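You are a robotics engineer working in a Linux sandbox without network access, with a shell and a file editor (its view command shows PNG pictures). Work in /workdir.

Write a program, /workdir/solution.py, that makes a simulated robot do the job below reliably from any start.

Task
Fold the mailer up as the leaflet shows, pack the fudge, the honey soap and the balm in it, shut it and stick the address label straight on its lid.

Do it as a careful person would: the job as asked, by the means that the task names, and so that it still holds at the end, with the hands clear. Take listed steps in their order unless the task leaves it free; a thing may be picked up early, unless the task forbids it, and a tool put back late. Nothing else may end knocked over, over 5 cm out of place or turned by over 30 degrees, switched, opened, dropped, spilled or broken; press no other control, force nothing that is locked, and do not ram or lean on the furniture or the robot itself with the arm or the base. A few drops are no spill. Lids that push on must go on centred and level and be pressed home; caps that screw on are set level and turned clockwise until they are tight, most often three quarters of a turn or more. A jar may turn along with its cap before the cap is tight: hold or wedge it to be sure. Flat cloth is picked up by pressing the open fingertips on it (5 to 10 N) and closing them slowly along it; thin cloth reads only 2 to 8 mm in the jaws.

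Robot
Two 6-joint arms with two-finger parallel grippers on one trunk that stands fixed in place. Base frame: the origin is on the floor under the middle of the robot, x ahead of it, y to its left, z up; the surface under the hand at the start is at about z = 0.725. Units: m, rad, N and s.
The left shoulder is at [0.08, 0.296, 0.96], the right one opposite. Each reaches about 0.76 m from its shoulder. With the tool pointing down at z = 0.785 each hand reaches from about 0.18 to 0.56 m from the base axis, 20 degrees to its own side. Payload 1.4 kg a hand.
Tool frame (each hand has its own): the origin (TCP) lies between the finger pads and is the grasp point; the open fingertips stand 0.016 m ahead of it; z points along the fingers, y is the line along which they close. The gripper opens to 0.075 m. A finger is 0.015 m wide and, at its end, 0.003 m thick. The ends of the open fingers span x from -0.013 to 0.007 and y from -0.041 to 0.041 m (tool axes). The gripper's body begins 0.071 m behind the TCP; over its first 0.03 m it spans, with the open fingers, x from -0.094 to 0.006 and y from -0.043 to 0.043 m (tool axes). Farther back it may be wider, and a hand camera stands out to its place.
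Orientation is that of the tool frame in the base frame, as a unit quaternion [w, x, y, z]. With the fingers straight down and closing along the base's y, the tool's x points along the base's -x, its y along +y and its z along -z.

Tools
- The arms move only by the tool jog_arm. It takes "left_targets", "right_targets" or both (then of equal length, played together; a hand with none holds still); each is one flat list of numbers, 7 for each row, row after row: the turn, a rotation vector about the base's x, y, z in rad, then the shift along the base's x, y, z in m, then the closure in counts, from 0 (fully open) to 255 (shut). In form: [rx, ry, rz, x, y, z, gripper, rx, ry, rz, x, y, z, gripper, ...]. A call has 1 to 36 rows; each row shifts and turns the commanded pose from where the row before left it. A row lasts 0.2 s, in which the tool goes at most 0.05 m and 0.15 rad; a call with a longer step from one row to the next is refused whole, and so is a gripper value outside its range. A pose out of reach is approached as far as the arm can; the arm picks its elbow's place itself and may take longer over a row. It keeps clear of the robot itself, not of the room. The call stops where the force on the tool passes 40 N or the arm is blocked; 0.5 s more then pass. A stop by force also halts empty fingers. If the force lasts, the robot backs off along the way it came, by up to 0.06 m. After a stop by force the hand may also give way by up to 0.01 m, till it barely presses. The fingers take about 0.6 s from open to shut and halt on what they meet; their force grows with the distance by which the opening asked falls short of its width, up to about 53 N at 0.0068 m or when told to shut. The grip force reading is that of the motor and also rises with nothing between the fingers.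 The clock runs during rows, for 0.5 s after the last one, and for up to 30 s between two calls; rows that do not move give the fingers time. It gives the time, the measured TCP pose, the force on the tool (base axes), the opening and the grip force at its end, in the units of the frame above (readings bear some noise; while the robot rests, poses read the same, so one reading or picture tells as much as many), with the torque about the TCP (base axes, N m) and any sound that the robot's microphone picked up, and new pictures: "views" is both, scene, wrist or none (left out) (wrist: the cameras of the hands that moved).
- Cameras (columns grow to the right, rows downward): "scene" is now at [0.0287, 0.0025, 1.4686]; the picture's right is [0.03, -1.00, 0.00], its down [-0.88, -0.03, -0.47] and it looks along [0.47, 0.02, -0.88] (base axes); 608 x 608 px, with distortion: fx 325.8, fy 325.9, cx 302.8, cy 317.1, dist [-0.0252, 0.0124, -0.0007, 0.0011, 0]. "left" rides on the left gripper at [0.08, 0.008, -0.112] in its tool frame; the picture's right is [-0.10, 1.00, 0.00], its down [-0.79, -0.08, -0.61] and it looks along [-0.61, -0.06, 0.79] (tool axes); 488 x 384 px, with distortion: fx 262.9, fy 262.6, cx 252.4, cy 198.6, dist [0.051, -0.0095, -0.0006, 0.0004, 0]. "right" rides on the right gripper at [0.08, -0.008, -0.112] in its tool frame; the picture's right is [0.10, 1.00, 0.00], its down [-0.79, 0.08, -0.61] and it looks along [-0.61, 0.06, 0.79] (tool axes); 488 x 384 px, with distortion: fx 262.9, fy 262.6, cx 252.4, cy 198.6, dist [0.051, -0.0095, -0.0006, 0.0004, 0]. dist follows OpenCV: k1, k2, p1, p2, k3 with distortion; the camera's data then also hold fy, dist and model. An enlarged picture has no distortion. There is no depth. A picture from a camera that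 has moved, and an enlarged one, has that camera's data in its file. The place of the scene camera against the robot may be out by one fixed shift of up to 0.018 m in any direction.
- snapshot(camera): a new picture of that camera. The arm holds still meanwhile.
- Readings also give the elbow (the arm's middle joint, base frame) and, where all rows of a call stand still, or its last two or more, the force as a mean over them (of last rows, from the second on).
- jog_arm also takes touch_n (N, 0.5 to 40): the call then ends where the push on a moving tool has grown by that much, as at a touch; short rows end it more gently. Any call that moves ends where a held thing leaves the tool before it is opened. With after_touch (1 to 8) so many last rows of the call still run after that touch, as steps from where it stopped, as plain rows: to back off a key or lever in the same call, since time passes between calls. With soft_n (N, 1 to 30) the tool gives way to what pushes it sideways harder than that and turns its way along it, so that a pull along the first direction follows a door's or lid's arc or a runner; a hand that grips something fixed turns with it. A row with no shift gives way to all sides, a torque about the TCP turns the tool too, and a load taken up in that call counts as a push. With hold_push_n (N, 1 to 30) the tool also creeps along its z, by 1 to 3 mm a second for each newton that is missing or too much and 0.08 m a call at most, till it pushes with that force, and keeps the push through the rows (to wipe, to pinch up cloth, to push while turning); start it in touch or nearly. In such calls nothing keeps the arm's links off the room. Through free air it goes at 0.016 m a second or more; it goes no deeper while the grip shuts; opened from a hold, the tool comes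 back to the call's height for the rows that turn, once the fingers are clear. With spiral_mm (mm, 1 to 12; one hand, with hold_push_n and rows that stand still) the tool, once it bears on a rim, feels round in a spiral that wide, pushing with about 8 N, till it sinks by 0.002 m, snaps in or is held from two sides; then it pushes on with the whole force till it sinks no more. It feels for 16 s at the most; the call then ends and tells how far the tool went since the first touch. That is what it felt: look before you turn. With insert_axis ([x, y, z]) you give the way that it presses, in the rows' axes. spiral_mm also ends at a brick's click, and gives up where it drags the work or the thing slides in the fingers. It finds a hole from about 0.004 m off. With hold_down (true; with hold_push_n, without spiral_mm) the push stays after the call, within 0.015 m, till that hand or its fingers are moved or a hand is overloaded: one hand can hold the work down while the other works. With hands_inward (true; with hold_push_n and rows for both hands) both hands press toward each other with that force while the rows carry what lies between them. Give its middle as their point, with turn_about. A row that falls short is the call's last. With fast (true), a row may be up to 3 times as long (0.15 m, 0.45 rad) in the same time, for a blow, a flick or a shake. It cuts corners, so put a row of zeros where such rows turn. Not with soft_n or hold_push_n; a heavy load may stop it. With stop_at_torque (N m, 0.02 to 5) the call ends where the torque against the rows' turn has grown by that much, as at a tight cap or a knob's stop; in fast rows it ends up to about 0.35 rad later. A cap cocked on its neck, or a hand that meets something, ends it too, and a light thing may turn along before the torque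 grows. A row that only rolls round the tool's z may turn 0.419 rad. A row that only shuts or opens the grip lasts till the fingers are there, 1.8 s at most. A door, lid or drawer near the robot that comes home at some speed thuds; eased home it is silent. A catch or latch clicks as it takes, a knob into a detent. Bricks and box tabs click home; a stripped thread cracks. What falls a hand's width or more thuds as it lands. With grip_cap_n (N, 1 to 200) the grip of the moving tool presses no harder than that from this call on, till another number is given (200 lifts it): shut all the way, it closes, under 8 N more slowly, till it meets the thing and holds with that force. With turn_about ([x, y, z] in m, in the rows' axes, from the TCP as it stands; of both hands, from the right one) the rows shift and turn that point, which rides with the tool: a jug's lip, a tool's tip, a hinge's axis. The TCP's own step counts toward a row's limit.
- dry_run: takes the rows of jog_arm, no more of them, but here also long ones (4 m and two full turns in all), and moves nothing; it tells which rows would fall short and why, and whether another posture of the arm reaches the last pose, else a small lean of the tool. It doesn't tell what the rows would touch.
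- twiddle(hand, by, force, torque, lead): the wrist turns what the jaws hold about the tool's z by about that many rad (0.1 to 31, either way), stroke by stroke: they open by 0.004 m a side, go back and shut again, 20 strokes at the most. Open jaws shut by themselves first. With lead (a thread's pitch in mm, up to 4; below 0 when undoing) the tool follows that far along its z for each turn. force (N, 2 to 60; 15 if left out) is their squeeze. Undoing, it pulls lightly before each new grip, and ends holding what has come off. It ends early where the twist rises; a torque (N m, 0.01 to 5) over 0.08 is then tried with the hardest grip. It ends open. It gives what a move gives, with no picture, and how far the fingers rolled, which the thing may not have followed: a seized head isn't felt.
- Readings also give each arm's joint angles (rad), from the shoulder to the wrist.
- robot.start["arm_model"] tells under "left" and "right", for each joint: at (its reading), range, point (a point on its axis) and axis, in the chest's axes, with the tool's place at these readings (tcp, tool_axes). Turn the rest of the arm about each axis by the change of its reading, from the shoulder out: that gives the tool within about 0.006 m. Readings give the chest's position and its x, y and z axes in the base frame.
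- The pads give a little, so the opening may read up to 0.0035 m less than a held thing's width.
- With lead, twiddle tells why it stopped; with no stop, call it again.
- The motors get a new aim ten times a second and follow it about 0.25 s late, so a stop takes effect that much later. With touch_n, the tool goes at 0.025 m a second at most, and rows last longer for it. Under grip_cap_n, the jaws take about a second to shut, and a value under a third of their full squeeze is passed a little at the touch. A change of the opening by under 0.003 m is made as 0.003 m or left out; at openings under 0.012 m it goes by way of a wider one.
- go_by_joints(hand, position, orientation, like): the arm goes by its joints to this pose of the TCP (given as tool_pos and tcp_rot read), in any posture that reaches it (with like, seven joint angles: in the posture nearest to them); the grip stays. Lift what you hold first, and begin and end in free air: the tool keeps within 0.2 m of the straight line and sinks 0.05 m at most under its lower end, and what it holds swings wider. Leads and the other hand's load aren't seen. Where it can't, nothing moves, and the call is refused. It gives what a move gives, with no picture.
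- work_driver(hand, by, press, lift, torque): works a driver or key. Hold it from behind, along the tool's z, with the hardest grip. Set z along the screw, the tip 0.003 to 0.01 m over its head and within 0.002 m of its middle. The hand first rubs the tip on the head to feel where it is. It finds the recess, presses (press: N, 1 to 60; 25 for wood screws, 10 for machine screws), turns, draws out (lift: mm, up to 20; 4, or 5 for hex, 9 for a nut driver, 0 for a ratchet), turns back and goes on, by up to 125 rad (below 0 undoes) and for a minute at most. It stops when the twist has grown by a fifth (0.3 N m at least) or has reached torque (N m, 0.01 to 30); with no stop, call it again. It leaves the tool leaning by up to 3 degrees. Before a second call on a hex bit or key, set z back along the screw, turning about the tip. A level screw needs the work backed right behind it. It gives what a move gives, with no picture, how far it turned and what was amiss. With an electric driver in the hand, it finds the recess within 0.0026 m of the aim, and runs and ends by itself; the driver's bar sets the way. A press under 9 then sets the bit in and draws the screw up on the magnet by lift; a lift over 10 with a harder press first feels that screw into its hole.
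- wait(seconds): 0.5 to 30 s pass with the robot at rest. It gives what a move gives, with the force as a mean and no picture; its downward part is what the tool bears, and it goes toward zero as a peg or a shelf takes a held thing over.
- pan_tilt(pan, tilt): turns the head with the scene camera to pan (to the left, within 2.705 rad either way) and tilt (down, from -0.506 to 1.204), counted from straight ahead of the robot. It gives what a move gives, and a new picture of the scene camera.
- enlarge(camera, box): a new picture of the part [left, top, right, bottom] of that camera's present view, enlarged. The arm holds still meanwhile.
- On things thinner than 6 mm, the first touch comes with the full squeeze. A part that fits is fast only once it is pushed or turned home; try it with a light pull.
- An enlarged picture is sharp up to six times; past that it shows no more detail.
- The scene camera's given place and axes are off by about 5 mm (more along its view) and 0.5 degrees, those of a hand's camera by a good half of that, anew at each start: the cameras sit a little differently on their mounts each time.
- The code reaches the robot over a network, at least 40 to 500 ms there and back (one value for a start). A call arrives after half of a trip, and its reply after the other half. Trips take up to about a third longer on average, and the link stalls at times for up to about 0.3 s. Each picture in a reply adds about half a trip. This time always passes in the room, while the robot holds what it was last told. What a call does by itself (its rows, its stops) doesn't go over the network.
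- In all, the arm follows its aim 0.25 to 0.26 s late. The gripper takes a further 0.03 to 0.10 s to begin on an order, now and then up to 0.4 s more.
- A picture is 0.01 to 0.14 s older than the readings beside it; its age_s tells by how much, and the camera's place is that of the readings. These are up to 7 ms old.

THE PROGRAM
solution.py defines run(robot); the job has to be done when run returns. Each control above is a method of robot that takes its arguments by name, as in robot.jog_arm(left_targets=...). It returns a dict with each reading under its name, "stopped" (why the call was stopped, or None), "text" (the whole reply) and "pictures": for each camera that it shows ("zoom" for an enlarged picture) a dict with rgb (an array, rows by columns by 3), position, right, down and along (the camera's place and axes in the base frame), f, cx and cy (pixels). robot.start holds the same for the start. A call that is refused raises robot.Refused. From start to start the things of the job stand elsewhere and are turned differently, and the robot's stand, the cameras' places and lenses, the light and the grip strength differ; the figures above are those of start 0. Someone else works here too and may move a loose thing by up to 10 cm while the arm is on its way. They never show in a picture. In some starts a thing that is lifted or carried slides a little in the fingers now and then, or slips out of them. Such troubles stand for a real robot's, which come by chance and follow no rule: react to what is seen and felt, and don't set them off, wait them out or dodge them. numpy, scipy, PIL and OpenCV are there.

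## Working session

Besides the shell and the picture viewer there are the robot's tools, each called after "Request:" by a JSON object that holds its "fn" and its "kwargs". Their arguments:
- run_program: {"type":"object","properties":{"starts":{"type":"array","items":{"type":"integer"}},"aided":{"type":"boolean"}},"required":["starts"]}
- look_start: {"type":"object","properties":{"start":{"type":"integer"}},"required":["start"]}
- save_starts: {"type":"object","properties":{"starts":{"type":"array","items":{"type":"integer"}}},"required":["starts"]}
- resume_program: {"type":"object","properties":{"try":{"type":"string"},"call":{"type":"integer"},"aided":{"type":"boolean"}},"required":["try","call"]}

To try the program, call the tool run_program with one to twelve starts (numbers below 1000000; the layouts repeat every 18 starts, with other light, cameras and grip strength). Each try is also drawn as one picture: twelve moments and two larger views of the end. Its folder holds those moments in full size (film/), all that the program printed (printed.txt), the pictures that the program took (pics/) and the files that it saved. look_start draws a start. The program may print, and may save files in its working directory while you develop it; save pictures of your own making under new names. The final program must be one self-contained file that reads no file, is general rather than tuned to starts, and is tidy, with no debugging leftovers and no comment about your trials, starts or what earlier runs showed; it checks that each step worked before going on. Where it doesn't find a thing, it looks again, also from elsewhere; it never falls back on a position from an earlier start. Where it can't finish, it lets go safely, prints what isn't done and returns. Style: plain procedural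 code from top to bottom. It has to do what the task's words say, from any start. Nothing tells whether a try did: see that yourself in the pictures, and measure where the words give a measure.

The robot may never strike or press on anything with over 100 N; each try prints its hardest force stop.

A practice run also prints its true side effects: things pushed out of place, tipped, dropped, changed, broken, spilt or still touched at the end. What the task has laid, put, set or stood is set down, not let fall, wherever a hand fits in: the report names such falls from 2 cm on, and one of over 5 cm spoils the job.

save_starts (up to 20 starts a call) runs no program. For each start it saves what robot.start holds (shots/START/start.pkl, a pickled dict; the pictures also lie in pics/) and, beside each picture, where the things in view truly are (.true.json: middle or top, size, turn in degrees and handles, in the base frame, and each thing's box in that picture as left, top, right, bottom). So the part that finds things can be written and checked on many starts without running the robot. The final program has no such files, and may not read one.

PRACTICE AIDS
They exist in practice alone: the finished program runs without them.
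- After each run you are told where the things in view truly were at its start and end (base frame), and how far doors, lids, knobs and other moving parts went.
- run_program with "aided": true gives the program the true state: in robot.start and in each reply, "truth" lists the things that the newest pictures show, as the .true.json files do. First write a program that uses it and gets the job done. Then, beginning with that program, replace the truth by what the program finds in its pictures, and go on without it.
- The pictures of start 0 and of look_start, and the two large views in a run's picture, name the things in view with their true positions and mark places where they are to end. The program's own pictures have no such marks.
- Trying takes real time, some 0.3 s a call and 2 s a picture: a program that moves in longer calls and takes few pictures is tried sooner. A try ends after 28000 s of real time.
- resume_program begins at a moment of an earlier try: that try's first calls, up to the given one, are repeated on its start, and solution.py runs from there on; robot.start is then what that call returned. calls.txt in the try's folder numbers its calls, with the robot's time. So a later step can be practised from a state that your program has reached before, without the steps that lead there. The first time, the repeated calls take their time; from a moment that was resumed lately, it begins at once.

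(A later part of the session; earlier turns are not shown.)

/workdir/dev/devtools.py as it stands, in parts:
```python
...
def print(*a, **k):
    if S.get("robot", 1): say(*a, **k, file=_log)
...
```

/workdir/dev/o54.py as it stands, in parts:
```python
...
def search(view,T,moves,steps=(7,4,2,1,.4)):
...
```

View /workdir/pics/m.png

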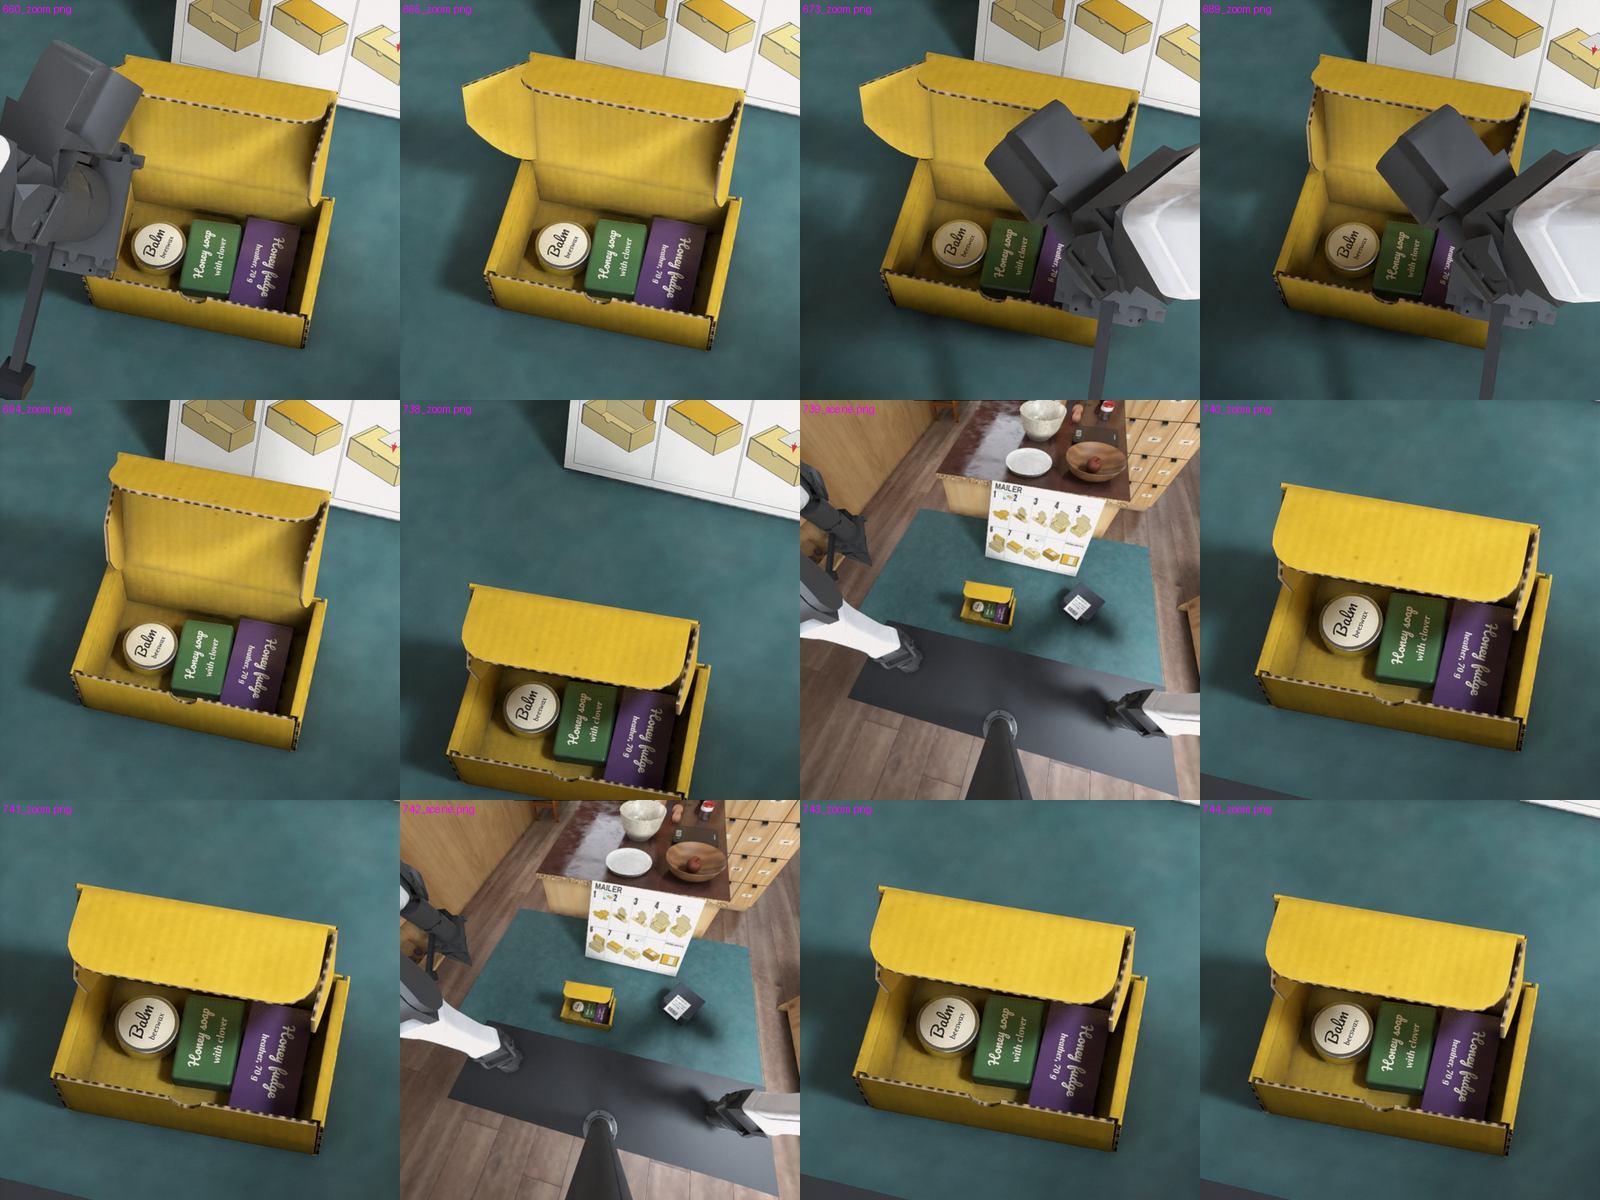

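```bash
cd /workdir; sed -n 647,690p runs/158_start207/calls.txt | awk '{printf "%s:%s ",$1,$2}'; echo; grep -n "MARK lwing" -A75 runs/157_start93/log.txt | cut -c1-210; cat src/30_cam.py | cut -c1-200; ls runs/158_start207/film
```

```text
647:1209.0 648:1213.2 649:1214.5 650:1215.5 651:1217.2 652:1218.5 653:1219.8 654:1221.0 655:1222.3 656:1228.0 657:1229.7 658:1231.2 659:1232.7 660:1233.9 661:1235.2 662:1236.3 663:1238.3 664:1239.2 665:1241.1 666:1242.0 667:1243.5 668:1244.4 669:1245.5 670:1246.5 671:1248.0 672:1248.9 673:1250.3 674:1251.2 675:1252.5 676:1254.3 677:1256.2 678:1257.4 679:1258.7 680:1259.5 681:1260.6 682:1262.7 683:1264.5 684:1265.8 685:1267.8 686:1269.9 687:1270.8 688:1276.4 689:1277.3 690:1277.5 
319:cpu 1.6 MARK lwing call 627 t 1100.3
320-   rim L [-9.1 93.6 63. ] aim[-10.6 100.   54. ] F[0.6 2.2 9.5] w0.0 T 634  box[385, 42, 726],-90,0 B=90 F=90 Lbe=90 Lfe=90 Li=91 Lw=97 Lo=90 Lt=88 L=-15 T=77
321-   detour right (0, 0, 60) (0, 1) 19 16
322-   behind R [ 66.9 -10.3 136.4] aim[ 68.7  -8.  137. ] F[-2.2 -2.2  0.2] w74.9 T 636  box[385, 42, 726],-90,0 B=90 Lbe=90 Lfe=90 Li=91 Lw=97 Lo=90 Lt=88 L=-15 Rw=95 T=77
323-   75.0 R [ 29.8  -7.4 145.2] aim[ 29.   -5.5 146.3] F[ 3.8  3.3 -0.6] w74.9 T 637  box[385, 42, 726],-90,0 F=90 Lbe=90 Lfe=90 Li=91 Lw=97 Lo=90 Lt=88 L=-2 Rw=95 T=77
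324-   75.0 R [  1.8  -6.9 146.3] aim[ -3.2  -6.2 146.5] F[ 3.5  3.7 -0.6] w74.9 T 638  box[385, 42, 726],-90,0 F=90 Lbe=90 Lfe=90 Li=91 Lw=97 Lo=90 Lt=88 L=10 Rw=95 T=77
325-   75.0 R [-19.9  -7.9 143.6] aim[-27.2  -7.5 142.1] F[-3.1 -5.1 -0.1] w74.9 T 639  box[382, 41, 726],-92,0 F=90 Lbe=90 Lfe=90 Li=91 Lw=97 Lo=90 Lt=88 L=22 Rw=95 T=77
326-   75.0 R [-36.7  -7.7 136.1] aim[-45.4  -7.7 133.6] F[-2.2 -3.1  1.2] w74.9 T 640  box[382, 41, 726],-92,0 Lbe=90 Lfe=90 Li=91 Lw=97 Lo=90 Lt=88 L=35 Rw=95 Rt=92 T=77
327-   75.0 R [-47.6  -7.3 130.2] aim[-55.8  -8.  127.9] F[-1.4 -2.7  0.4] w74.9 T 641  box[382, 41, 726],-92,0 F=90 Lbe=90 Lfe=90 Li=91 Lw=97 Lo=90 Lt=88 L=44 Rw=95 T=77
328-   52.0 R [-43.5  -8.2 128. ] aim[-45.8  -8.5 125.1] F[-4.9 -4.3  1.1] w51.7 T 642  box[374, 39, 726],-96,0 Lbe=90 Lfe=90 Li=91 Lw=97 Lo=90 Lt=88 L=46 Rw=95 Rt=92 T=77
329-   38.829128861267094 R [-36.8  -9.2 117.3] aim[-33.3  -8.2 117.1] F[1.9 3.1 2.8] w39.1 T 643  box[373, 39, 726],-97,0 F=90 Lbe=90 Lfe=90 Li=91 Lw=97 Lo=90 Lt=88 L=49 Rw=95 T=95
330-   35.403927604905576 R [-31.5  -9.8 118. ] aim[-26.7  -7.  117.6] F[0.  0.8 2.6] w33.4 T 644  box[373, 39, 726],-97,0 Lbe=90 Lfe=90 Li=91 Lw=97 Lo=90 Lt=88 L=46 Rw=95 Rt=92 T=113
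331-   31.511904427362005 R [-26.6  -7.4 112.6] aim[-24.7  -6.1 113.5] F[-0.9  1.3  2.6] w30.0 T 647  box[381, 40, 726],-96,0 F=90 Lfe=90 Li=91 Lw=92 Lo=90 Lt=88 L=49 Rw=95 Rt=92 T=121
332-   27.23709936710597 R [-24.9  -5.6 112. ] aim[-24.9  -7.1 111.1] F[0.8 1.4 1.3] w27.7 T 648  box[385, 41, 726],-97,0 F=90 Lfe=90 Li=91 Lw=92 Lo=90 Lt=88 L=50 Rw=95 Rt=92 T=126
333-   27.237099367106033 R [-30.5  -5.6 101.3] aim[-31.9  -9.9  97.1] F[-0.8 -0.6  2.9] w27.4 T 649  box[387, 41, 726],-96,0 F=90 Lw=92 Lo=90 Lt=88 L=58 Rfe=90 Ri=88 Rw=95 Rt=92 T=124
334-   29.1096622479341 R [-38.1  -6.3  83.8] aim[-38.6 -12.2  79.3] F[1.  0.5 2.6] w28.1 T 650  box[387, 41, 726],-96,0 F=90 Lw=92 Lt=88 L=70 Rfe=90 Ri=88 Rw=95 Ro=90 Rt=92 T=117
335-   35.0 R [-43.9 -12.6  81.8] aim[-47.7 -14.5  81.3] F[ 0.1  0.8 -0.3] w34.2 T 651  box[388, 38, 726],-93,0 F=89 Lw=92 Lt=88 L=75 Rfe=90 Ri=88 Rw=95 Ro=90 Rt=92 T=101
336-   40.0 R [-48.9 -10.2  84.2] aim[-54.6 -10.1  82.7] F[-2.1 -3.   1.8] w40.3 T 652  box[388, 38, 726],-93,0 F=89 Lw=92 Lo=90 Lt=88 L=74 Rfe=90 Ri=88 Rw=95 Rt=92 T=102
337-   42.0 R [-51.7 -10.   77.2] aim[-59.8  -7.9  72.8] F[-2.2 -3.4  9.2] w40.3 T 653  box[388, 38, 726],-93,0 F=89 Lw=92 Lt=88 L=78 Rfe=90 Ri=88 Rw=95 Ro=90 Rt=92 T=99
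338-   42.0 R [-52.9 -12.2  71.5] aim[-63.3  -6.   59.8] F[-5.  -5.6 27.6] w42.9 T 654  box[388, 38, 726],-93,0 F=89 Lw=92 Lt=88 L=79 Rfe=90 Ri=88 Rw=96 Ro=90 Rt=92 T=98
339-Could not shut the lid: the lid has jammed.
340-T 655  box[389, 38, 726],-93,0 F=89 Lw=92 Lt=88 L=79 Rfe=90 Ri=88 Rw=96 Ro=90 Rt=92 T=98
341-   detour right (0, 0, 60) (0, 1) 25 22
342-   look 0.0014 False
343-  SEEN stock [392.4  41.6] -2.3 lw=102 l=45 rw=94
344-T 665  box[394, 39, 726],-93,0 Lbe=90 Lfe=90 Li=91 Lw=92 Lo=90 Lt=88
345-   rim L [-9.9 93.  64.7] aim[-10.6 100.   54.4] F[-3.2  0.1  9.4] w0.0 T 671  box[394, 39, 726],-93,0 B=90 F=89 Lbe=90 Lfe=90 Li=91 Lw=92 Lo=90 Lt=88 L=78 T=99
346-   behind R [-35.9 -10.  126.9] aim[-33.7  -8.  127.1] F[-2.  -2.8  0.1] w74.9 T 673  box[394, 39, 726],-93,0 F=89 Lbe=90 Lfe=90 Li=91 Lw=92 Lo=90 Lt=88 L=78 Rt=92 T=99
347-   75.0 R [-45.3  -7.  128. ] aim[-44.8  -6.4 129.1] F[-5.2 -3.5 -0.9] w74.9 T 674  box[394, 39, 726],-93,0 F=89 Lbe=90 Lfe=90 Li=91 Lw=92 Lo=90 Lt=88 L=78 Rt=92 T=99
348-   52.0 R [-36.9  -9.4 126.6] aim[-37.1  -7.5 128.1] F[-4.  -3.5  0. ] w52.1 T 675  box[394, 39, 726],-93,0 F=89 Lbe=90 Lfe=90 Li=91 Lw=92 Lo=90 Lt=88 L=78 Rt=92 T=99
349-   38.829128861267094 R [-32.6  -7.3 119.3] aim[-31.1  -5.5 122.3] F[0.2 0.1 0.4] w38.4 T 676  box[394, 39, 726],-93,0 F=89 Lbe=90 Lfe=90 Li=91 Lw=92 Lo=90 Lt=88 L=78 Rw=95 T=99
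350-   35.403927604905576 R [-29.1  -7.7 118.7] aim[-28.3  -6.  120. ] F[2.1 3.3 0.7] w35.3 T 677  box[394, 39, 726],-93,0 F=89 Lbe=90 Lfe=90 Li=91 Lw=92 Lo=90 Lt=88 L=78 Rw=95 T=99
351-   31.511904427362005 R [-28.4  -7.9 114.2] aim[-27.4  -6.4 115.3] F[-0.7 -2.1 -1.1] w32.7 T 680  box[394, 39, 726],-93,0 F=89 Lfe=90 Li=91 Lw=92 Lo=90 Lt=88 L=78 Rw=95 Rt=92 T=99
352-   27.23709936710597 R [-26.9  -7.4 111.1] aim[-25.5  -6.6 111. ] F[1.  0.4 0.8] w26.6 T 681  box[394, 39, 726],-93,0 F=89 Lfe=90 Li=91 Lw=92 Lo=90 Lt=88 L=78 Rw=95 Rt=92 T=99
353-   27.237099367106033 R [-30.3  -7.2  99.2] aim[-30.6  -7.3  97.7] F[0.4 0.4 3.1] w26.2 T 682  box[394, 39, 726],-93,0 F=89 Lw=92 Lo=90 Lt=88 L=78 Rfe=90 Ri=88 Rw=95 Rt=92 T=99
354-   29.1096622479341 R [-35.1  -7.4  85.8] aim[-37.7  -8.2  81.9] F[ 1.4 -0.3  3.1] w29.3 T 683  box[394, 39, 726],-93,0 F=89 Lw=92 Lt=88 L=86 Rfe=90 Ri=88 Rw=95 Ro=90 Rt=92 T=94
355-   35.0 R [-49.8 -11.   80. ] aim[-49.9  -9.3  82.3] F[ 0.2  1.  -1.5] w35.3 T 684  box[394, 39, 726],-93,0 F=89 Lw=92 Lt=88 L=86 Rfe=90 Ri=88 Rw=95 Ro=90 Rt=92 T=94
356-   40.0 R [-50.3  -6.5  84.8] aim[-50.6  -6.5  85.2] F[-3.3 -3.4  0.5] w40.3 T 685  box[394, 39, 726],-93,0 F=89 Li=92 Lw=92 Lo=90 Lt=88 L=86 Rfe=90 Rw=95 Rt=92 T=94
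357-   42.0 R [-53.9  -8.   75.3] aim[-54.2  -8.1  74. ] F[-2.2 -1.6 -0.9] w40.3 T 686  box[394, 39, 726],-93,0 F=89 Lw=92 Lo=90 Lt=88 L=86 Rfe=90 Ri=88 Rw=95 Rt=92 T=94
358-   42.0 R [-54.3  -7.4  64. ] aim[-55.3  -8.1  62.5] F[-3.3 -3.7  2.3] w43.3 T 687  box[394, 39, 726],-93,0 F=89 Lw=92 Lt=88 L=89 Rfe=90 Ri=88 Rw=95 Ro=90 Rt=92 T=90
359-   held R [-54.   -7.7  61. ] aim[-56.   -8.8  59.1] F[0.2 2.5 2.6] w43.3 T 689  box[394, 39, 726],-93,0 F=89 Lw=92 Lt=88 L=91 Rfe=90 Ri=88 Rw=95 Ro=90 Rt=92 T=88
360-   look 0.0 False
361-  SEEN  [391.1  41.8] -2.4 lw=102 l=95 rw=94
362-T 694  box[394, 39, 726],-93,0 Lbe=90 Lfe=90 Li=92 Lw=92 Lo=90 Lt=88
363-cpu 5.8 MARK shut call 694 t 1217.9
364-   found label [ 344.  -415.1] -28 0.87
365-   hover label 0.77 [-6.7 -1.6  5.7] 0.9 (-15, -1) 40 30
366-     in hand [ -3.7 -25.5  17.4] q [ 11.3  19.1 163.9 -34.  131.1 -58.2] lag 2.2
367-   LAB 701 around [-0.2  0.7  2.8] 49.0 (array([ -30.1, -458.2,   75.5]), -25, 0, [0.799, 0.801])
368-   LAB 703 bent [-0.5  0.8 -2.4] 49.0 (array([ -28. , -459.1,   83.5]), -25, 0, [0.8, 0.816])
369-     in hand [ -5. -17.  21.] q [ 10.   12.4 162.8 -27.  130.5 -59.7] lag 1.6
370-   LAB 705 shut [-2.5 -1.4  3.1] 0.4 (array([ -27. , -460. ,   84.5]), -26, 0, [0.8, 0.819])
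371-     in hand [-6.4  3.8 26.6] q [ 10.1 -11.3 156.8   2.7 130.4 -59.5] lag 2.3
372-   LAB 707 lifted [ 0.2 -0.1 -2.7] 0.4 (array([ -36.2, -455.5,  136.5]), -26, 45, [0.831, 0.891])
373-   look 0.0 False
374-   slide 0.42 [-0.1 -1.6 -0.6] -0.0
375-     in hand [-6.2  3.1 28.4] q [ 66.2  52.   79.7  44.  148.9 -17.9] lag 2.2
376-   LAB 712 above [0.4 0.3 0.7] 0.4 (array([  6. , -19.7, 101.5]), 0, 37, [0.801, 0.851])
377-   slide 0.49 [-0.   0.6  0. ] -0.0
378-   LAB 717 flat [ 0.4 -0.2  1.3] 0.4 (array([  0.9, -17. ,  74.5]), 0, 3, [0.79, 0.807])
379-T 717  B=91 F=89 Li=92 Lw=92 Lo=90 Lt=88 L=91 Ri=88 Ro=90 Rt=92
380-   LAB 721 pinned [ 1.  -0.5 -0.8] 0.4 (array([ -0.1, -17. ,  71.5]), 0, 2, [0.788, 0.803])
381-   LAB 729 left [ 1.4 -1.8  1. ] 8.4 (array([ -1.1, -17.1,  64.5]), 0, 2, [0.787, 0.791])
382-Could not stick the label on: the controller broke the call off; the robot may have moved.
383-T 731  box[393, 39, 726],-93,0 B=91 F=89 Li=92 Lw=92 Lo=90 Lt=88 L=91 Ri=88 Rw=95 Ro=90 Rt=91 T=88
384-Could not stick the label on: the controller broke the call off; the robot may have moved.
385-T 734  box[393, 39, 726],-93,0 Li=92 Lw=92 Lo=90 Lt=88
386-   look 0.0 False
387-  SEEN stock [390.5  42. ] -2.5 lw=102 l=96 rw=94
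388-T 736  box[393, 39, 726],-93,0 Lfe=90 Li=92 Lw=92 Lo=90 Lt=88
389-   on lid 0.78 [-1.6  0.4] -0.0
390-Could not stick the label on: the controller broke the call off; the robot may have moved.
391-T 739  box[393, 39, 726],-93,0 B=91 F=89 Li=92 Lw=92 Lo=90 Lt=88 L=91 Ri=88 Rw=95 Ro=90 Rt=91 T=88
392-Could not stick the label on: the controller broke the call off; the robot may have moved.
393-T 742  box[393, 39, 726],-93,0 Li=92 Lw=92 Lo=90 Lt=88
394-   look 0.0 False


# ---------------------------------------------------------------- cameras

def given_camera(picture):
    axes = np.stack([picture["right"], picture["down"], picture["along"]], 1)
    return pose(squared_up(axes), 1e3 * np.array(picture["position"]))


def view_of(picture, camera):
    """A picture with its lens, the best known pose of its camera and a measure of yellowness."""
    rgb = picture["rgb"][..., :3].astype(np.float32)
    view = {"rgb": rgb, "camera": camera, "f": vec(picture["f"], picture.get("fy") or picture["f"]),
            "centre": vec(picture["cx"], picture["cy"]), "dist": picture.get("dist"),
            "yellow": (np.minimum(rgb[..., 0], rgb[..., 1]) - rgb[..., 2]) / (rgb.sum(-1) + 20)}
    if camera == "scene":
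        view["pose"] = S["scene"] @ given_camera(picture)
    else:
        view["joints"] = joints(camera)
        view["pose"] = true_eye(S[camera], view["joints"])
    return view


def snapshot(camera):
    return view_of(S["robot"].snapshot(camera=camera)["pictures"][camera], camera)


def close_up(points, margin=10.0):
    """An enlarged scene picture that holds these points."""
    spots = project(S["overview"], points)
    middle, half = (spots.max(0) + spots.min(0)) / 2, max(51, (spots.max(0) - spots.min(0)).max() / 2 + margin)
    size = S["overview"]["rgb"].shape[0]
    half = min(half, size / 2 - 1)
    middle = np.clip(middle, half, size - 1 - half)
    box = [int(v) for v in (*(middle - half), *(middle + half))]
    return view_of(S["robot"].enlarge(camera="scene", box=box)["pictures"]["zoom"], "scene")


def project(view, points, camera_pose=None):
    c = apply(inv(view["pose"] if camera_pose is None else camera_pose), points)
    depth = np.maximum(c[..., 2], 1.0)
    x, y = c[..., 0] / depth, c[..., 1] / depth
    if view["dist"] is not None:
        k1, k2, p1, p2, k3 = view["dist"]
        r2 = np.minimum(x * x + y * y, 3.0)
        k = 1 + r2 * (k1 + r2 * (k2 + r2 * k3))
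        x, y = x * k + 2 * p1 * x * y + p2 * (r2 + 2 * x * x), y * k + p1 * (r2 + 2 * y * y) + 2 * p2 * x * y
    return np.stack([x, y], -1) * view["f"] + view["centre"]


def sample(image, spots, order=1):
    return map_coordinates(image, [spots[..., 1], spots[..., 0]], order=order, mode="constant")


def from_above(view, image, frame, xs, ys):
    """The image as it lies on the x-y plane of a frame: rows go with xs, columns with ys."""
    x, y = np.meshgrid(xs, ys, indexing="ij")
    spots = project(view, apply(frame, np.stack([x, y, 0 * x], -1))).astype(np.float32)
    return cv2.remap(image, spots[..., 0], spots[..., 1], cv2.INTER_LINEAR)


def unhidden(view):
    """1 where the picture shows the room, 0 at its rim and behind the shut fingers of its own hand."""
    mask = np.zeros(view["rgb"].shape[:2], np.uint8)
    mask[3:-3, 3:-3] = 1
    if view["camera"] != "scene":
        own = [(235, 148), (210, 200), (165, 250), (160, 275), (90, 285), (90, 384), (445, 384), (445, 285),
               (345, 270), (335, 240), (290, 195), (270, 148)]
        cv2.fillPoly(mask, [np.array(own)], 0)
    return mask
00_0s.png
01_24s.png
02_75s.png
03_170s.png
04_264s.png
05_441s.png
06_666s.png
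07_797s.png
08_916s.png
09_1100s.png
10_1286s.png
11_1307s.png
```

Request:
{"fn": "save_starts", "kwargs": {"starts": [206,207]}}

```text
shots/206: start.pkl, pics/000_scene.true.json, pics/000_right.true.json, pics/000_left.true.json
shots/207: start.pkl, pics/000_scene.true.json, pics/000_right.true.json, pics/000_left.true.json
```

```bash
cd /workdir; python - <<'E'
import glob,re
for d in sorted(glob.glob('runs/15[37]_start*')+glob.glob('runs/14[0-9]_start*')):
    try: L=open(d+'/log.txt').read().split('\n')
    except: continue
    for i,l in enumerate(L):
        if l.startswith('   rim L'):
            boxes=[]
            for m in L[i:i+22]:
                b=re.search(r'box\[(-?\d+), (-?\d+), (\d+)\],(-?\d+)',m)
                if b and ('rim L' in m or ' R [' in m): boxes.append(tuple(int(b[k]) for k in (1,2,4)))
                if 'held R' in m or 'Could' in m: break
            b0=boxes[0]
            print(d[5:],l[8:l.index(' w0')],b0,'worst dx',min(b[0]-b0[0] for b in boxes),'dyaw',min(b[2]-b0[2] for b in boxes), 'JAM' if 'Could' in m else '')
E
sed -n 1,200p src/46_things.py | grep -n "def colour" -A32 | cut -c1-200; grep -n "def survey_table" -A32 src/*.py | cut -c1-200
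```

```text
142_start53  [-10.8  93.7  63.8] aim[ -9.4 100.9  54.3] F[-1.1  0.6  9. ] (374, -25, -91) worst dx -11 dyaw -6 
142_start56  [-10.6  91.2  65.3] aim[-9.3 99.7 55.7] F[-2.4  2.4  9.2] (376, 41, -89) worst dx -7 dyaw -5 
142_start57  [-11.   93.5  65.1] aim[-10.7 100.1  56.4] F[-0.7  0.   8.4] (389, 57, -85) worst dx -8 dyaw -5 
142_start58  [-9.6 92.6 65.2] aim[ -9.8 100.2  54.3] F[0.7 0.9 9.8] (383, 45, -86) worst dx -8 dyaw -6 
142_start59  [-11.3  90.7  65.1] aim[-9.9 99.8 55.4] F[2.2 2.3 9.5] (387, 42, -89) worst dx -7 dyaw -4 
142_start60  [-9.6 92.7 65. ] aim[ -9.9 100.3  52.6] F[-2.8 -0.4  8.6] (407, 8, -96) worst dx -10 dyaw -7 
142_start61  [-9.7 94.2 65.1] aim[-11.3 102.   54.9] F[-1.2  0.6  9.1] (375, -24, -80) worst dx -68 dyaw -6 JAM
142_start63  [-11.2  93.6  63.3] aim[-10.5 100.5  55.6] F[-0.1  0.3  8.7] (382, -3, -92) worst dx -12 dyaw -8 
142_start64  [-11.   92.1  65.6] aim[-11.6  99.9  54.8] F[-4.1  1.2  9.3] (386, 41, -90) worst dx -6 dyaw -4 
147_start54  [-11.4  92.6  64.7] aim[-11.4 100.3  55.1] F[-2.4  1.5  8.7] (392, 45, -88) worst dx -8 dyaw -5 
147_start55  [-10.7  91.   65.9] aim[-10.5 100.4  56. ] F[-2.7  0.6  9.8] (388, 46, -90) worst dx -4 dyaw -3 
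147_start61  [-11.5  93.6  64.1] aim[-11.3 102.   52.7] F[-1.6  4.4 12.1] (375, -25, -80) worst dx -7 dyaw -6 
147_start62  [-11.5  92.9  64.5] aim[-12.  100.8  54.2] F[-3.2  1.   8.4] (397, -27, -92) worst dx -9 dyaw -6 
147_start65  [-9.2 94.1 65.4] aim[-10.4  99.9  55.4] F[ 0.6 -0.8  7.7] (387, 40, -89) worst dx -12 dyaw -7 
147_start66  [-9.6 92.1 65.2] aim[-10.9 100.5  53.5] F[-2.5  1.1  9.5] (408, -30, -90) worst dx -9 dyaw -7 
147_start67  [-11.   92.3  64.7] aim[ -9.1 100.4  55.2] F[-1.4  0.4 10.4] (382, 46, -89) worst dx -11 dyaw -7 
147_start68  [-10.   93.1  63.1] aim[-10.3 100.5  51.9] F[-0.1  1.3 10.3] (385, -21, -92) worst dx -10 dyaw -6 
147_start69  [-10.   94.7  63. ] aim[-11.1 100.9  50.9] F[ 0.2  3.2 10.1] (429, -23, -87) worst dx -13 dyaw -7 
147_start70  [-10.6  92.6  64.6] aim[-12.  103.1  54. ] F[-2.2  3.8  9.7] (379, -67, -79) worst dx -7 dyaw -4 
147_start72  [-11.1  91.9  64.7] aim[-11.4 100.2  56.2] F[-1.   2.1 11.4] (395, 44, -88) worst dx -6 dyaw -4 
153_start73  [-11.5  91.2  64.9] aim[-10.4 100.3  56.2] F[-0.7  1.5  9.9] (390, 61, -91) worst dx -7 dyaw -4 
153_start74  [-9.6 92.4 64.3] aim[-9.3 99.7 54.3] F[-3.4  1.8  9. ] (380, 38, -90) worst dx -11 dyaw -6 
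153_start75  [-9.9 95.  62.8] aim[-10.7 100.   53.2] F[-1.7  2.   9. ] (387, 42, -90) worst dx -13 dyaw -6 
153_start76  [-10.   94.7  63.1] aim[ -9.7 100.1  55.6] F[-0.2 -0.1  8.2] (383, 52, -88) worst dx -10 dyaw -6 
153_start78  [-10.7  93.2  63.9] aim[ -9.9 100.3  52.6] F[0.7 0.8 9. ] (398, 8, -97) worst dx -11 dyaw -5 
153_start79  [-10.9  92.6  65. ] aim[-11.4 102.8  53.8] F[-2.3  2.4  9.5] (377, -10, -73) worst dx -7 dyaw -5 
153_start80  [-11.8  92.1  65.2] aim[-11.4 100.2  56.2] F[-0.1  0.8  9. ] (428, 95, -84) worst dx -13 dyaw -7 
153_start81  [-11.   95.   61.9] aim[-10.5 100.5  54.5] F[-0.6  1.5  8. ] (389, -8, -93) worst dx -15 dyaw -5 
153_start82  [-10.9  91.4  64.9] aim[-11.6 100.   56.5] F[1.6 1.2 8.5] (387, 48, -87) worst dx -14 dyaw -8 
153_start84  [-10.3  94.1  63.3] aim[-11.2 101.3  54.5] F[-1.7  3.4 10.6] (376, -7, -79) worst dx -10 dyaw -6 
157_start85  [-9.8 91.4 65. ] aim[ -9.2 100.4  55.9] F[2.8 1.1 8.8] (383, 44, -88) worst dx -7 dyaw -5 
157_start86  [-10.7  91.9  64. ] aim[-10.  100.4  52.8] F[-3.4  2.3 10.4] (386, 38, -90) worst dx -6 dyaw -4 
157_start87  [-10.6  91.8  66.5] aim[-11.  101.2  55.5] F[ 1.5 -0.   9.9] (407, 33, -75) worst dx -7 dyaw -5 
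157_start88  [-13.1  93.5  64.7] aim[-11.9 103.1  54.1] F[-0.6  1.7 10.8] (386, -54, -77) worst dx -7 dyaw -4 
157_start89  [-10.9  91.   64.5] aim[ -9.4 100.8  55. ] F[-2.9  1.2 11. ] (415, 8, -88) worst dx -6 dyaw -4 
157_start90  [-10.7  91.8  64.8] aim[-11.7 100.3  55.6] F[-1.7 -0.1  9.8] (424, 19, -89) worst dx -10 dyaw -6 
157_start91  [-11.   91.6  65.7] aim[-10.4 100.3  56.2] F[ 1.4  0.2 10.4] (387, 57, -91) worst dx -5 dyaw -3 
157_start92  [-10.2  92.6  65. ] aim[-9.2 99.7 55.2] F[-0.8  0.8  9.4] (378, 40, -90) worst dx -8 dyaw -5 
157_start93  [-9.1 93.6 63. ] aim[-10.6 100.   54. ] F[0.6 2.2 9.5] (385, 42, -90) worst dx -12 dyaw -7 JAM
157_start93  [-9.9 93.  64.7] aim[-10.6 100.   54.4] F[-3.2  0.1  9.4] (394, 39, -93) worst dx 0 dyaw 0 
157_start94  [-10.5  92.2  64.2] aim[-10.  100.2  53.5] F[ 1.1  1.4 10.8] (421, 18, -91) worst dx -10 dyaw -6 
157_start95  [-11.1  90.2  65.1] aim[-9.6 99.7 54.4] F[-2.6  0.8 10.2] (379, 44, -93) worst dx -7 dyaw -4 
157_start96  [-10.1  93.6  63.6] aim[ -9.8 100.3  52.3] F[-0.1  1.3  9.5] (406, 11, -97) worst dx -12 dyaw -7 
11:def colour(view, name):
12-    """How much (0 to 1) each pixel has this colour. White is judged against the table's brightness."""
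13-    if name not in view:
14-        r, g, b = np.log(cv2.GaussianBlur(view["rgb"], (0, 0), 0.6) + 4).transpose(2, 0, 1)
15-        red, blue = r - g, b - g
16-        teal = np.minimum(-red - 0.15, blue + 0.2) / 0.1
17-        dim = np.median(r[teal > 0.5]) if np.mean(teal > 0.5) > 0.02 else np.percentile(r, 20)
18-        view.update(purple=(np.minimum(red + 0.15, blue) - 0.1) / 0.12, green=(np.minimum(-red, -blue) - 0.08) / 0.15, teal=teal,
19-                    white=np.minimum((r - dim - 0.45) / 0.45, (0.38 - np.maximum(np.abs(red), np.abs(blue))) / 0.15))
20-    return np.clip(view[name], 0, 1)
21-
22-
23-def shape_of(name):
24-    _, length, width, top, thick = THINGS[name]
25-    around = np.radians(np.arange(0, 360, 15))
26-    outline = np.c_[np.cos(around), np.sin(around)] if length == width else np.array([(1, 1), (1, -1), (-1, -1), (-1, 1)])
27-    return np.array([(*p, w) for p in outline * (length / 2, width / 2) for w in (top, top - thick)])
28-
29-
30-def contrast(view, image, points, band):
31-    """How much more of the colour lies just inside the outline of these points than just outside it."""
32-    hull = cv2.convexHull(project(view, points).astype(np.float32))[:, 0]
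33-    sides = np.roll(hull, -1, 0) - hull
34-    lengths = np.linalg.norm(sides, axis=1) + 1e-6
35-    spots = (hull + sides * np.linspace(0.08, 0.92, 9)[:, None, None, None]
36-             + (sides[:, ::-1] * (1, -1) / lengths[:, None]) * band * vec(-1, -0.4, 0.4, 1)[:, None, None])
37-    return np.nan_to_num(vec(0.5, 0.5, -0.5, -0.5) @ sample(image, spots)).mean(0) @ lengths / lengths.sum()
38-
39-
40-def fit_thing(view, name, T, steps=(8, 4, 2, 1, 0.4), hinge=None):
41-    """Shifts and turns a thing from T till its outline matches; gives the quality of the match and the pose.
42-
43-    A hand's camera is near enough to tell its distance as well. A thing that is held at a hinge may droop about it.
src/46_things.py:87:def survey_table(view):
src/46_things.py-88-    """Notes the part of the table that is in sight and the leaflet that stands on it."""
src/46_things.py-89-    S["table"] = cv2.convexHull(np.vstack(outlines(view, colour(view, "teal"))))
src/46_things.py-90-    for patch in outlines(view, colour(view, "white")):
src/46_things.py-91-        if abs(patch[:, 1].mean()) < 400 and patch[:, 0].mean() > 550:
src/46_things.py-92-            hull = cv2.approxPolyDP(cv2.convexHull(patch), 6, True)[:, 0]
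src/46_things.py-93-            a, b = max(zip(hull, np.roll(hull, -1, 0)), key=lambda e: abs(e[0][1] - e[1][1]) - 1.5 * (e[0][0] + e[1][0]))
src/46_things.py-94-            foot = shift(*(a + b) / 2, TABLE) @ turn(Z, wrap(np.degrees(np.arctan2(*(b - a)[::-1])) - 90, 180))
src/46_things.py-95-            S["things"]["leaflet"] = block(foot @ turn(Y, 12), 0, np.linalg.norm(b - a), 280)
src/46_things.py-96-            return
```

```bash
cd /workdir; for d in runs/157_start* runs/153_start7*; do grep -m1 -A3 "   tilted R" $d/log.txt | grep "tilted\|under" | sed 's/ T [0-9]* / /' | cut -c1-190; done; cat dev/devtools.py | sed -n 1,200p | cut -c1-220
```

```text
   tilted R [-56.  -55.1  47.6] aim[-56.7 -55.1  46.5] F[-0.1  0.2  2.7] w2.3  box[398, 4, 764],-86,24 B=88 F=90 Lbe=87 Rbe=85 Rfe=87 Ro=24 Rt=1
   under L [-15.2 178.9 111.8] aim[-15.  179.  114.7] F[ 0.3  1.1 -2.5] w0.0  box[398, 4, 764],-86,24 B=88 F=90 Lfe=87 Rbe=85 Rfe=87 Ro=24 Rt=1
   tilted R [-56.4 -53.4  47.7] aim[-57.5 -53.8  46. ] F[ 0.7 -0.6  2.3] w2.2  box[417, -7, 764],-88,23 B=87 F=90 Lbe=85 Rbe=86 Rfe=84 Ro=23
   under L [-15.1 178.3 112.2] aim[-15.  179.  114.7] F[ 3.2  1.3 -1.4] w0.0  box[417, -7, 763],-88,23 B=87 F=90 Lfe=86 Lo=1 Rbe=86 Rfe=84 Ro=23
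   tilted R [-57.  -52.1  48.7] aim[-57.6 -53.9  47.1] F[1.5 0.3 3. ] w2.2  box[400, 26, 764],-91,23 B=87 F=90 Lbe=86 Rbe=86 Rfe=86 Ro=24
   under L [-13.7 178.6 111.8] aim[-15.  179.  114.7] F[ 1.2  1.2 -2.1] w0.0  box[400, 27, 764],-91,23 B=87 F=90 Lfe=87 Rbe=86 Rfe=86 Ro=24
   tilted R [-56.9 -57.   47.9] aim[-57.2 -55.9  46.5] F[0.6 0.3 1.6] w2.2  box[414, 11, 764],-84,24 B=87 F=90 Lbe=86 Rbe=86 Rfe=86 Ro=23
   under L [-15.1 179.9 113.3] aim[-15.  179.  114.7] F[ 0.2 -0.5 -1.6] w0.0  box[414, 11, 764],-84,24 B=87 F=90 Lfe=87 Rbe=86 Rfe=86 Ro=24
   tilted R [-56.9 -52.6  45.1] aim[-58.2 -54.6  44.1] F[-0.3  0.3  4. ] w2.0  box[390, 3, 762],-90,22 B=88 F=90 Lbe=85 Rbe=85 Rfe=87 Ro=22
   under L [-16.7 179.2 110.1] aim[-15.  179.  114.7] F[ 2.4  1.5 -1.5] w0.0  box[390, 3, 762],-90,22 B=88 F=90 Lfe=86 Lo=2 Lt=1 Rbe=85 Rfe=87 Ro=22
   tilted R [-56.5 -53.   48.3] aim[-58.3 -54.8  46.5] F[1.7 1.4 1.8] w2.2  box[404, 14, 764],-88,23 B=87 F=90 Lbe=86 Rbe=86 Rfe=87 Ro=23
   under L [-12.7 180.8 111.7] aim[-15.  179.  114.7] F[-0.4  0.7 -1.6] w0.0  box[404, 14, 764],-88,23 B=87 F=90 Lfe=87 Rbe=86 Rfe=87 Ro=24
   tilted R [-56.3 -54.2  45.2] aim[-57.6 -54.1  44.3] F[ 0.9 -0.9  2.6] w2.1  box[397, 39, 764],-91,23 B=89 F=90 Lbe=87 Rbe=85 Rfe=85 Ro=23
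   under L [-15.6 178.9 112.9] aim[-15.  179.  114.7] F[ 0.6 -0.1 -1.2] w0.0  box[397, 39, 764],-91,23 B=89 F=90 Lfe=87 Rbe=85 Rfe=85 Ro=24
   tilted R [-55.4 -52.3  47. ] aim[-56.5 -52.8  45. ] F[ 0.9 -0.2  4.1] w2.1  box[390, 51, 764],-85,24 B=87 F=90 Lbe=86 Rbe=87 Rfe=86 Ro=24
   under L [-14.4 181.9 115.1] aim[-15.  179.  114.7] F[-1.2 -1.   1. ] w0.0  box[390, 51, 764],-85,24 B=86 F=90 Lfe=88 Rbe=87 Rfe=86 Ro=24
   tilted R [-55.2 -55.3  49.9] aim[-56.6 -55.5  48. ] F[-0.5  0.   2.8] w2.3  box[394, -7, 764],-86,23 B=88 F=91 Lbe=85 Rbe=88 Rfe=86 Ro=23
   under L [-12.4 180.6 112. ] aim[-15.  179.  114.7] F[ 1.9  0.7 -2.2] w0.0  box[394, -7, 764],-86,23 B=88 F=91 Lfe=88 Rbe=88 Rfe=86 Ro=23
   tilted R [-56.2 -52.9  50.9] aim[-57.7 -54.2  48.7] F[0.7 0.6 2.1] w2.3  box[397, 17, 764],-89,23 B=87 F=90 Lbe=87 Rbe=86 Rfe=86 Ro=22 Rt=1
   under L [-16.3 176.8 111.8] aim[-15.  179.  114.7] F[-0.1  0.2 -2.4] w0.0  box[397, 17, 764],-89,23 B=87 F=90 Lfe=85 Lo=2 Rbe=86 Rfe=86 Ro=22 Rt=1
   tilted R [-56.4 -54.2  46.2] aim[-56.8 -55.   44.8] F[ 0.3 -1.3  6.6] w2.0  box[387, 7, 764],-91,23 B=88 F=90 Lbe=86 Rbe=87 Rfe=87 Ro=24
   under L [-16.1 179.8 110.7] aim[-15.  179.  114.7] F[ 0.4 -0.8 -1.5] w0.0  box[387, 7, 764],-91,23 B=88 F=90 Lfe=87 Rbe=87 Rfe=87 Ro=24
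   tilted R [-55.7 -58.   48.9] aim[-56.6 -55.9  46.5] F[-0.2 -0.3  2.8] w2.2  box[410, 45, 764],-76,23 B=87 F=90 Lbe=86 Rbe=86 Rfe=87 Ro=23
   under L [-13.4 182.1 111.7] aim[-15.  179.  114.7] F[-0.6 -0.9 -0.4] w0.0  box[410, 45, 764],-76,23 B=87 F=90 Lfe=86 Rbe=86 Rfe=87 Ro=23
   tilted R [-55.3 -52.7  44.2] aim[-56.4 -54.1  43.7] F[-0.5 -0.1  4.2] w2.1  box[398, 75, 763],-86,23 B=87 F=90 Lbe=86 Rbe=87 Rfe=86 Ro=23
   under L [-15.7 179.7 111.8] aim[-15.  179.  114.7] F[-0.7  0.4 -1.8] w0.0  box[398, 75, 763],-87,23 B=87 F=90 Lfe=88 Rbe=87 Rfe=86 Ro=23
   tilted R [-56.5 -53.8  46.4] aim[-56.5 -54.5  44.4] F[1.1 0.9 2.6] w2.1  box[391, 55, 764],-85,24 B=87 F=90 Lbe=85 Rbe=86 Rfe=87 Ro=24
   under L [-15.4 179.7 114.6] aim[-15.  179.  114.7] F[-0.6 -0.2 -3. ] w0.0  box[391, 55, 764],-85,24 B=87 F=90 Lfe=87 Rbe=86 Rfe=87 Ro=24
   tilted R [-56.8 -55.7  46.9] aim[-56.4 -54.5  44.9] F[-0.7  0.3  2.8] w2.2  box[390, 16, 765],-89,24 B=87 F=90 Lbe=86 Rbe=85 Rfe=85 Ro=23 Rt=1
   under L [-13.9 180.5 114. ] aim[-15.  179.  114.7] F[-1.1  0.  -0.9] w0.0  box[390, 15, 765],-89,24 B=87 F=90 Lfe=87 Rbe=85 Rfe=85 Ro=23 Rt=1
   tilted R [-56.9 -50.3  48. ] aim[-58.5 -51.7  46.4] F[-1.1  0.1  2.7] w2.2  box[403, 55, 763],-82,23 B=88 F=89 Lbe=85 Rbe=87 Rfe=85 Ro=23
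   under L [-15.4 178.8 111.8] aim[-15.  179.  114.7] F[-1.1 -1.   0.5] w0.0  box[403, 55, 763],-82,23 B=88 F=89 Lfe=88 Lo=2 Rbe=87 Rfe=85 Ro=23
   tilted R [-55.8 -56.3  48.8] aim[-57.1 -55.8  46.3] F[ 0.2 -0.2  1.4] w2.0  box[396, 8, 765],-91,24 B=88 F=90 Lbe=85 Rbe=85 Rfe=86 Ro=23 Rt=1
   under L [-13.8 177.6 113.6] aim[-15.  179.  114.7] F[ 0.1 -0.6 -2.4] w0.0  box[396, 8, 765],-91,24 B=88 F=90 Lfe=88 Rbe=85 Rfe=86 Ro=23 Rt=1
   tilted R [-55.5 -51.9  47.9] aim[-56.5 -52.6  47.5] F[-0.2 -2.   3.6] w2.0  box[386, -9, 764],-90,23 B=87 F=90 Lbe=85 Rbe=86 Rfe=86 Ro=23
   under L [-13.9 178.1 112.4] aim[-15.  179.  114.7] F[-0.1 -0.9 -1.7] w0.0  box[386, -9, 764],-90,23 B=87 F=90 Lfe=86 Rbe=86 Rfe=86 Ro=24
   tilted R [-56.5 -55.8  46.2] aim[-57.6 -55.4  44.9] F[0.7 0.3 3.3] w2.2  box[402, 8, 764],-85,24 B=87 F=90 Lbe=86 Rbe=86 Rfe=86 Ro=24
   under L [-15.7 178.9 112.1] aim[-15.  179.  114.7] F[ 1.4  1.3 -1.5] w0.0  box[402, 8, 764],-85,24 B=87 F=90 Lfe=86 Rbe=86 Rfe=86 Ro=24


# ---------------------------------------------------------------- DEV ONLY
import pickle, base64, zlib, traceback, time
DEBUG, WHY, LOOK = 1, [], False
np.set_printoptions(precision=1, suppress=True, linewidth=220)
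_log, say = open("log.txt", "w", buffering=1), print
def print(*a, **k):
    if S.get("robot", 1): say(*a, **k, file=_log)
class Counting:
    def __init__(self, robot, n): self.r, self.n, self.start, self.Refused, self.truth = robot, n, robot.start, robot.Refused, {}
    def __getattr__(self, name):
        def f(**kw):
            self.n += 1
            out = getattr(self.r, name)(**kw)
            if out.get("truth"): self.truth.update({t["name"]: t for t in out["truth"]}); self.fresh = {t["name"]: t for t in out["truth"]}
            if out.get("stopped"): print("   [stop]", self.n, str(out["stopped"])[:150])
            for k, v in out.items():
                if "out of reach" in k: print("   [SHORT]", self.n, k[:5], v[:150])
            if name in ("jog_arm", "wait"):
                for line in out["text"].split("\n"):
                    if not re.match(r"t:|left[_ ]|right[_ ]|chest|head pan|stops so far|stopped|truth|picture", line) and line.strip(): print("   [note]", self.n, line[:160])
            return out
        return f
def mark(name):
    st = {k: v for k, v in S.items() if k != "robot"}
    st["reply"] = {k: v for k, v in st["reply"].items() if k != "pictures"}
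    st["later"], st["busy"] = (st.get(k, np.zeros((0, 4)))[::7].astype(np.float16).astype(np.float32) for k in ("later", "busy"))
    st["overview"] = dict(st["overview"], rgb=np.zeros((608, 608, 0)), yellow=None, purple=None, green=None, teal=None, white=None)
    pickle.dump((S["robot"].n, st), open(f"state_{name}.pkl", "wb"))
    print("MARK", name, "call", S["robot"].n, "t", S["reply"]["t"])
def restore(robot):
    n, st = min((pickle.loads(zlib.decompress(base64.b64decode(b))) for b in STATE),
                key=lambda s: np.abs(np.subtract(s[1]["reply"]["left_joint angles"], robot.start["left_joint angles"])).sum() + abs(s[1]["reply"]["t"] - robot.start["t"]))
    S.clear(); S.update(st); S["robot"] = Counting(robot, n)
    S.setdefault("things", {}); S.setdefault("firm", set()); S.setdefault("inside", {n for n in GOODS if n not in S["things"]})
    for sd in SIDES: S[sd].setdefault("load", []); S[sd].setdefault("lost", False)
SHORT = {"front wall": "F", "back wall": "B", "lid": "L", "tuck flap": "T", "front ear": "fe", "back ear": "be", "outer wall": "o", "wall top": "t", "inner wall": "i", "lid wing": "w"}
def truth(tag="", look=None):
    if not S["robot"]: return
    if LOOK if look is None else look:
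        close_up(apply(S["box"], [(-130, -200, 0), (-130, 200, 0), (200, 200, 150), (200, -200, 150)]))
    out = []
    for n, t in sorted(getattr(S["robot"], "fresh", {}).items()):
        if "now" in t:
            n = n[7:]; pre = ""
            for sd in SIDES:
                if n.startswith(sd): pre = sd[0].upper(); n = n[len(sd) + 1:]
            if abs(t["now"]) > 0.6: out.append(f"{pre}{SHORT.get(n, n)}={t['now']:.0f}")
        elif n == "mailer": out.insert(0, f"box{[round(1e3 * c) for c in t['centre']]},{t['yaw']:.0f},{t['tilt']}")
    F = getattr(S["robot"], "fresh", {})
    for sd in SIDES:
        a = [F.get(f"mailer {sd} {k}", {}).get("now") for k in ("outer wall", "wall top", "inner wall")]
        if None not in a and a[2] > 60 and f"{sd} inner" not in S["firm"]:
            p = apply(panel_pose("left inner", dict(zip(("left outer", "left top", "left inner"), a))), (0, 227, 1.5)); out.append(f"TAB{a} {p[1]:.2f} {p[2]:.2f}")
    print("T", S["robot"].n, tag, " ".join(out))
def rep(side, tag=""):
    B = inv(S["box"])
    print(" ", S["robot"].n, tag, side, "tip", (B @ tip(side))[:3, 3], "aim", (B @ aim(side))[:3, 3], "F", B[:3, :3] @ force(side), "w", round(opening(side), 1))

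def show(tag=""):
    B = S["box"]
    print("  SEEN", tag, B[:2, 3], round(heading(B), 1), " ".join("".join(w[0] for w in k.split()) + f"={v:.0f}" for k, v in S["angles"].items() if abs(v) > 0.5 and k not in S["firm"]))
def overlay(name, view=None):
    view = view or close_up(np.vstack([corners(n, S["box"], S["angles"]) for n in PANELS]), 12)
    im = view["rgb"].astype(np.uint8).copy()
    for n in PANELS:
        c = project(view, corners(n, S["box"], S["angles"])); k = len(c) // 2
        cv2.polylines(im, [np.round(c[k:] * 16).astype(np.int32)], True, (255, 0, 0), 1, cv2.LINE_AA, 4)
    cv2.imwrite(name + ".png", im[..., ::-1])
def photo(name, camera=None):
    if not S["robot"]: return
    v = snapshot(camera) if camera else close_up(apply(S["box"], [(-130, -170, 0), (-130, 170, 0), (120, 170, 150), (120, -170, 150)]))
    cv2.imwrite(name + ".png", v["rgb"].astype(np.uint8)[..., ::-1])
def side_hand(p, az, el, spin=0): return hand(p, -az, 0, -(90 - el)) @ turn(Z, spin)
def st(t, *sides):
    if not S["robot"]: return
    B = inv(S["box"])
    print("  ", t, *[f"{s[0].upper()} {(B @ tip(s))[:3, 3]} aim{(B @ aim(s))[:3, 3]} F{B[:3, :3] @ force(s)} w{opening(s):.1f}" for s in sides], end=" "); truth()
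def wz(name, side, box=(190, 110, 310, 200)):
    im = S["robot"].enlarge(camera=side, box=list(box))["pictures"]["zoom"]["rgb"]
    cv2.imwrite(name + ".png", im[..., :3][..., ::-1])
def zoom(name, *pts, margin=10):
    v = close_up(apply(S["box"], pts), margin)
    cv2.imwrite(name + ".png", v["rgb"].astype(np.uint8)[..., ::-1])
def true_pose(t):
    return shift(1e3 * np.array(t["centre"])) @ turn(Z, t["yaw"])
def goods(tag):
    if not S["robot"]: return
    T = S["robot"].truth
    if "mailer" not in T: return
    B = inv(shift(0, 0, -1.5) @ true_pose(T["mailer"]) @ turn(Z, 90))
    if tag == "held": print("     tip", (inv(S["box"]) @ tip("left"))[:3, 3], end="")
    print("   G", tag, *[f"{k} {(B @ true_pose(T[k]))[:3, 3]} {wrap(heading(B @ true_pose(T[k])), 180):.0f} t{T[k]['tilt']}" for k in ("fudge", "honey soap", "balm") if k in T])
def lab(tag):
    if not S["robot"]: return
    v = close_up(apply(tip("right") if tag in ("around", "bent", "shut", "lifted") else label_spot(), [(80, 80, 60), (-80, -80, 60), (80, -80, -20), (-80, 80, -20)]))
    im = v["rgb"].astype(np.uint8).copy()
    for q in project(v, apply(tip("right"), [(0, 0, 0), (86, 0, -135), (6, 0, -70)])): cv2.circle(im, tuple(int(c) for c in q), 3, (255, 0, 0), -1)
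    cv2.imwrite("lab_" + tag + ".png", im[..., ::-1])
    T = S["robot"].truth; t = T.get("address label")
    if t: B = inv(shift(0, 0, -1.5) @ true_pose(T["mailer"]) @ turn(Z, 90)) @ true_pose(t) @ turn(Z, 90)
    if t and tag in ("around", "shut", "lifted", "above"): print("     in hand", apply(inv(tip("right")) @ S["box"], B[:3, 3]), "q", np.degrees(joints("right")), "lag", round(lag("right"), 1))
    print("   LAB", S["robot"].n, tag, force("right"), round(opening("right"), 1), t and (B[:3, 3], round(heading(B)), t["tilt"], t["foot_top_z"]))
NAMES = ["cal left", "calibrate", "ready", "back", "second", "front", "rears", "lside", "rside", "topack", "fudge", "soap", "balm", "tuck", "rwing", "lwing", "shut", "label"]
SHORTS = {what: name for (what, _), name in zip(JOB, NAMES)}
def drive(first=None, last=None, tries=1):
    S.setdefault("later", np.zeros((0, 4)))
    if first: S["way"] = None
    if isinstance(S.get("busy"), tuple): S["busy"] = S["busy"][0]
    for what, step in JOB[NAMES.index(first) + 1 if first else 0:NAMES.index(last) + 1 if last else None]:
        t0, name = time.process_time(), SHORTS[what]
        try:
            if tries == 1:
                S["tries"] = 0; step()
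            else: attempt(what, step)
        except (Failed, S["robot"].Refused) as why:
            print("FAILED", name, why); say("GAVE UP", name, str(why)[:100]); truth(look=True); photo("failed_" + name)
            if tries > 1:
                with contextlib.suppress(Failed, S["robot"].Refused): retreat()
            return
        S["at"] = name; print("cpu", round(time.process_time() - t0, 1), end=" "); mark(name)
    say("ALL DONE")
```

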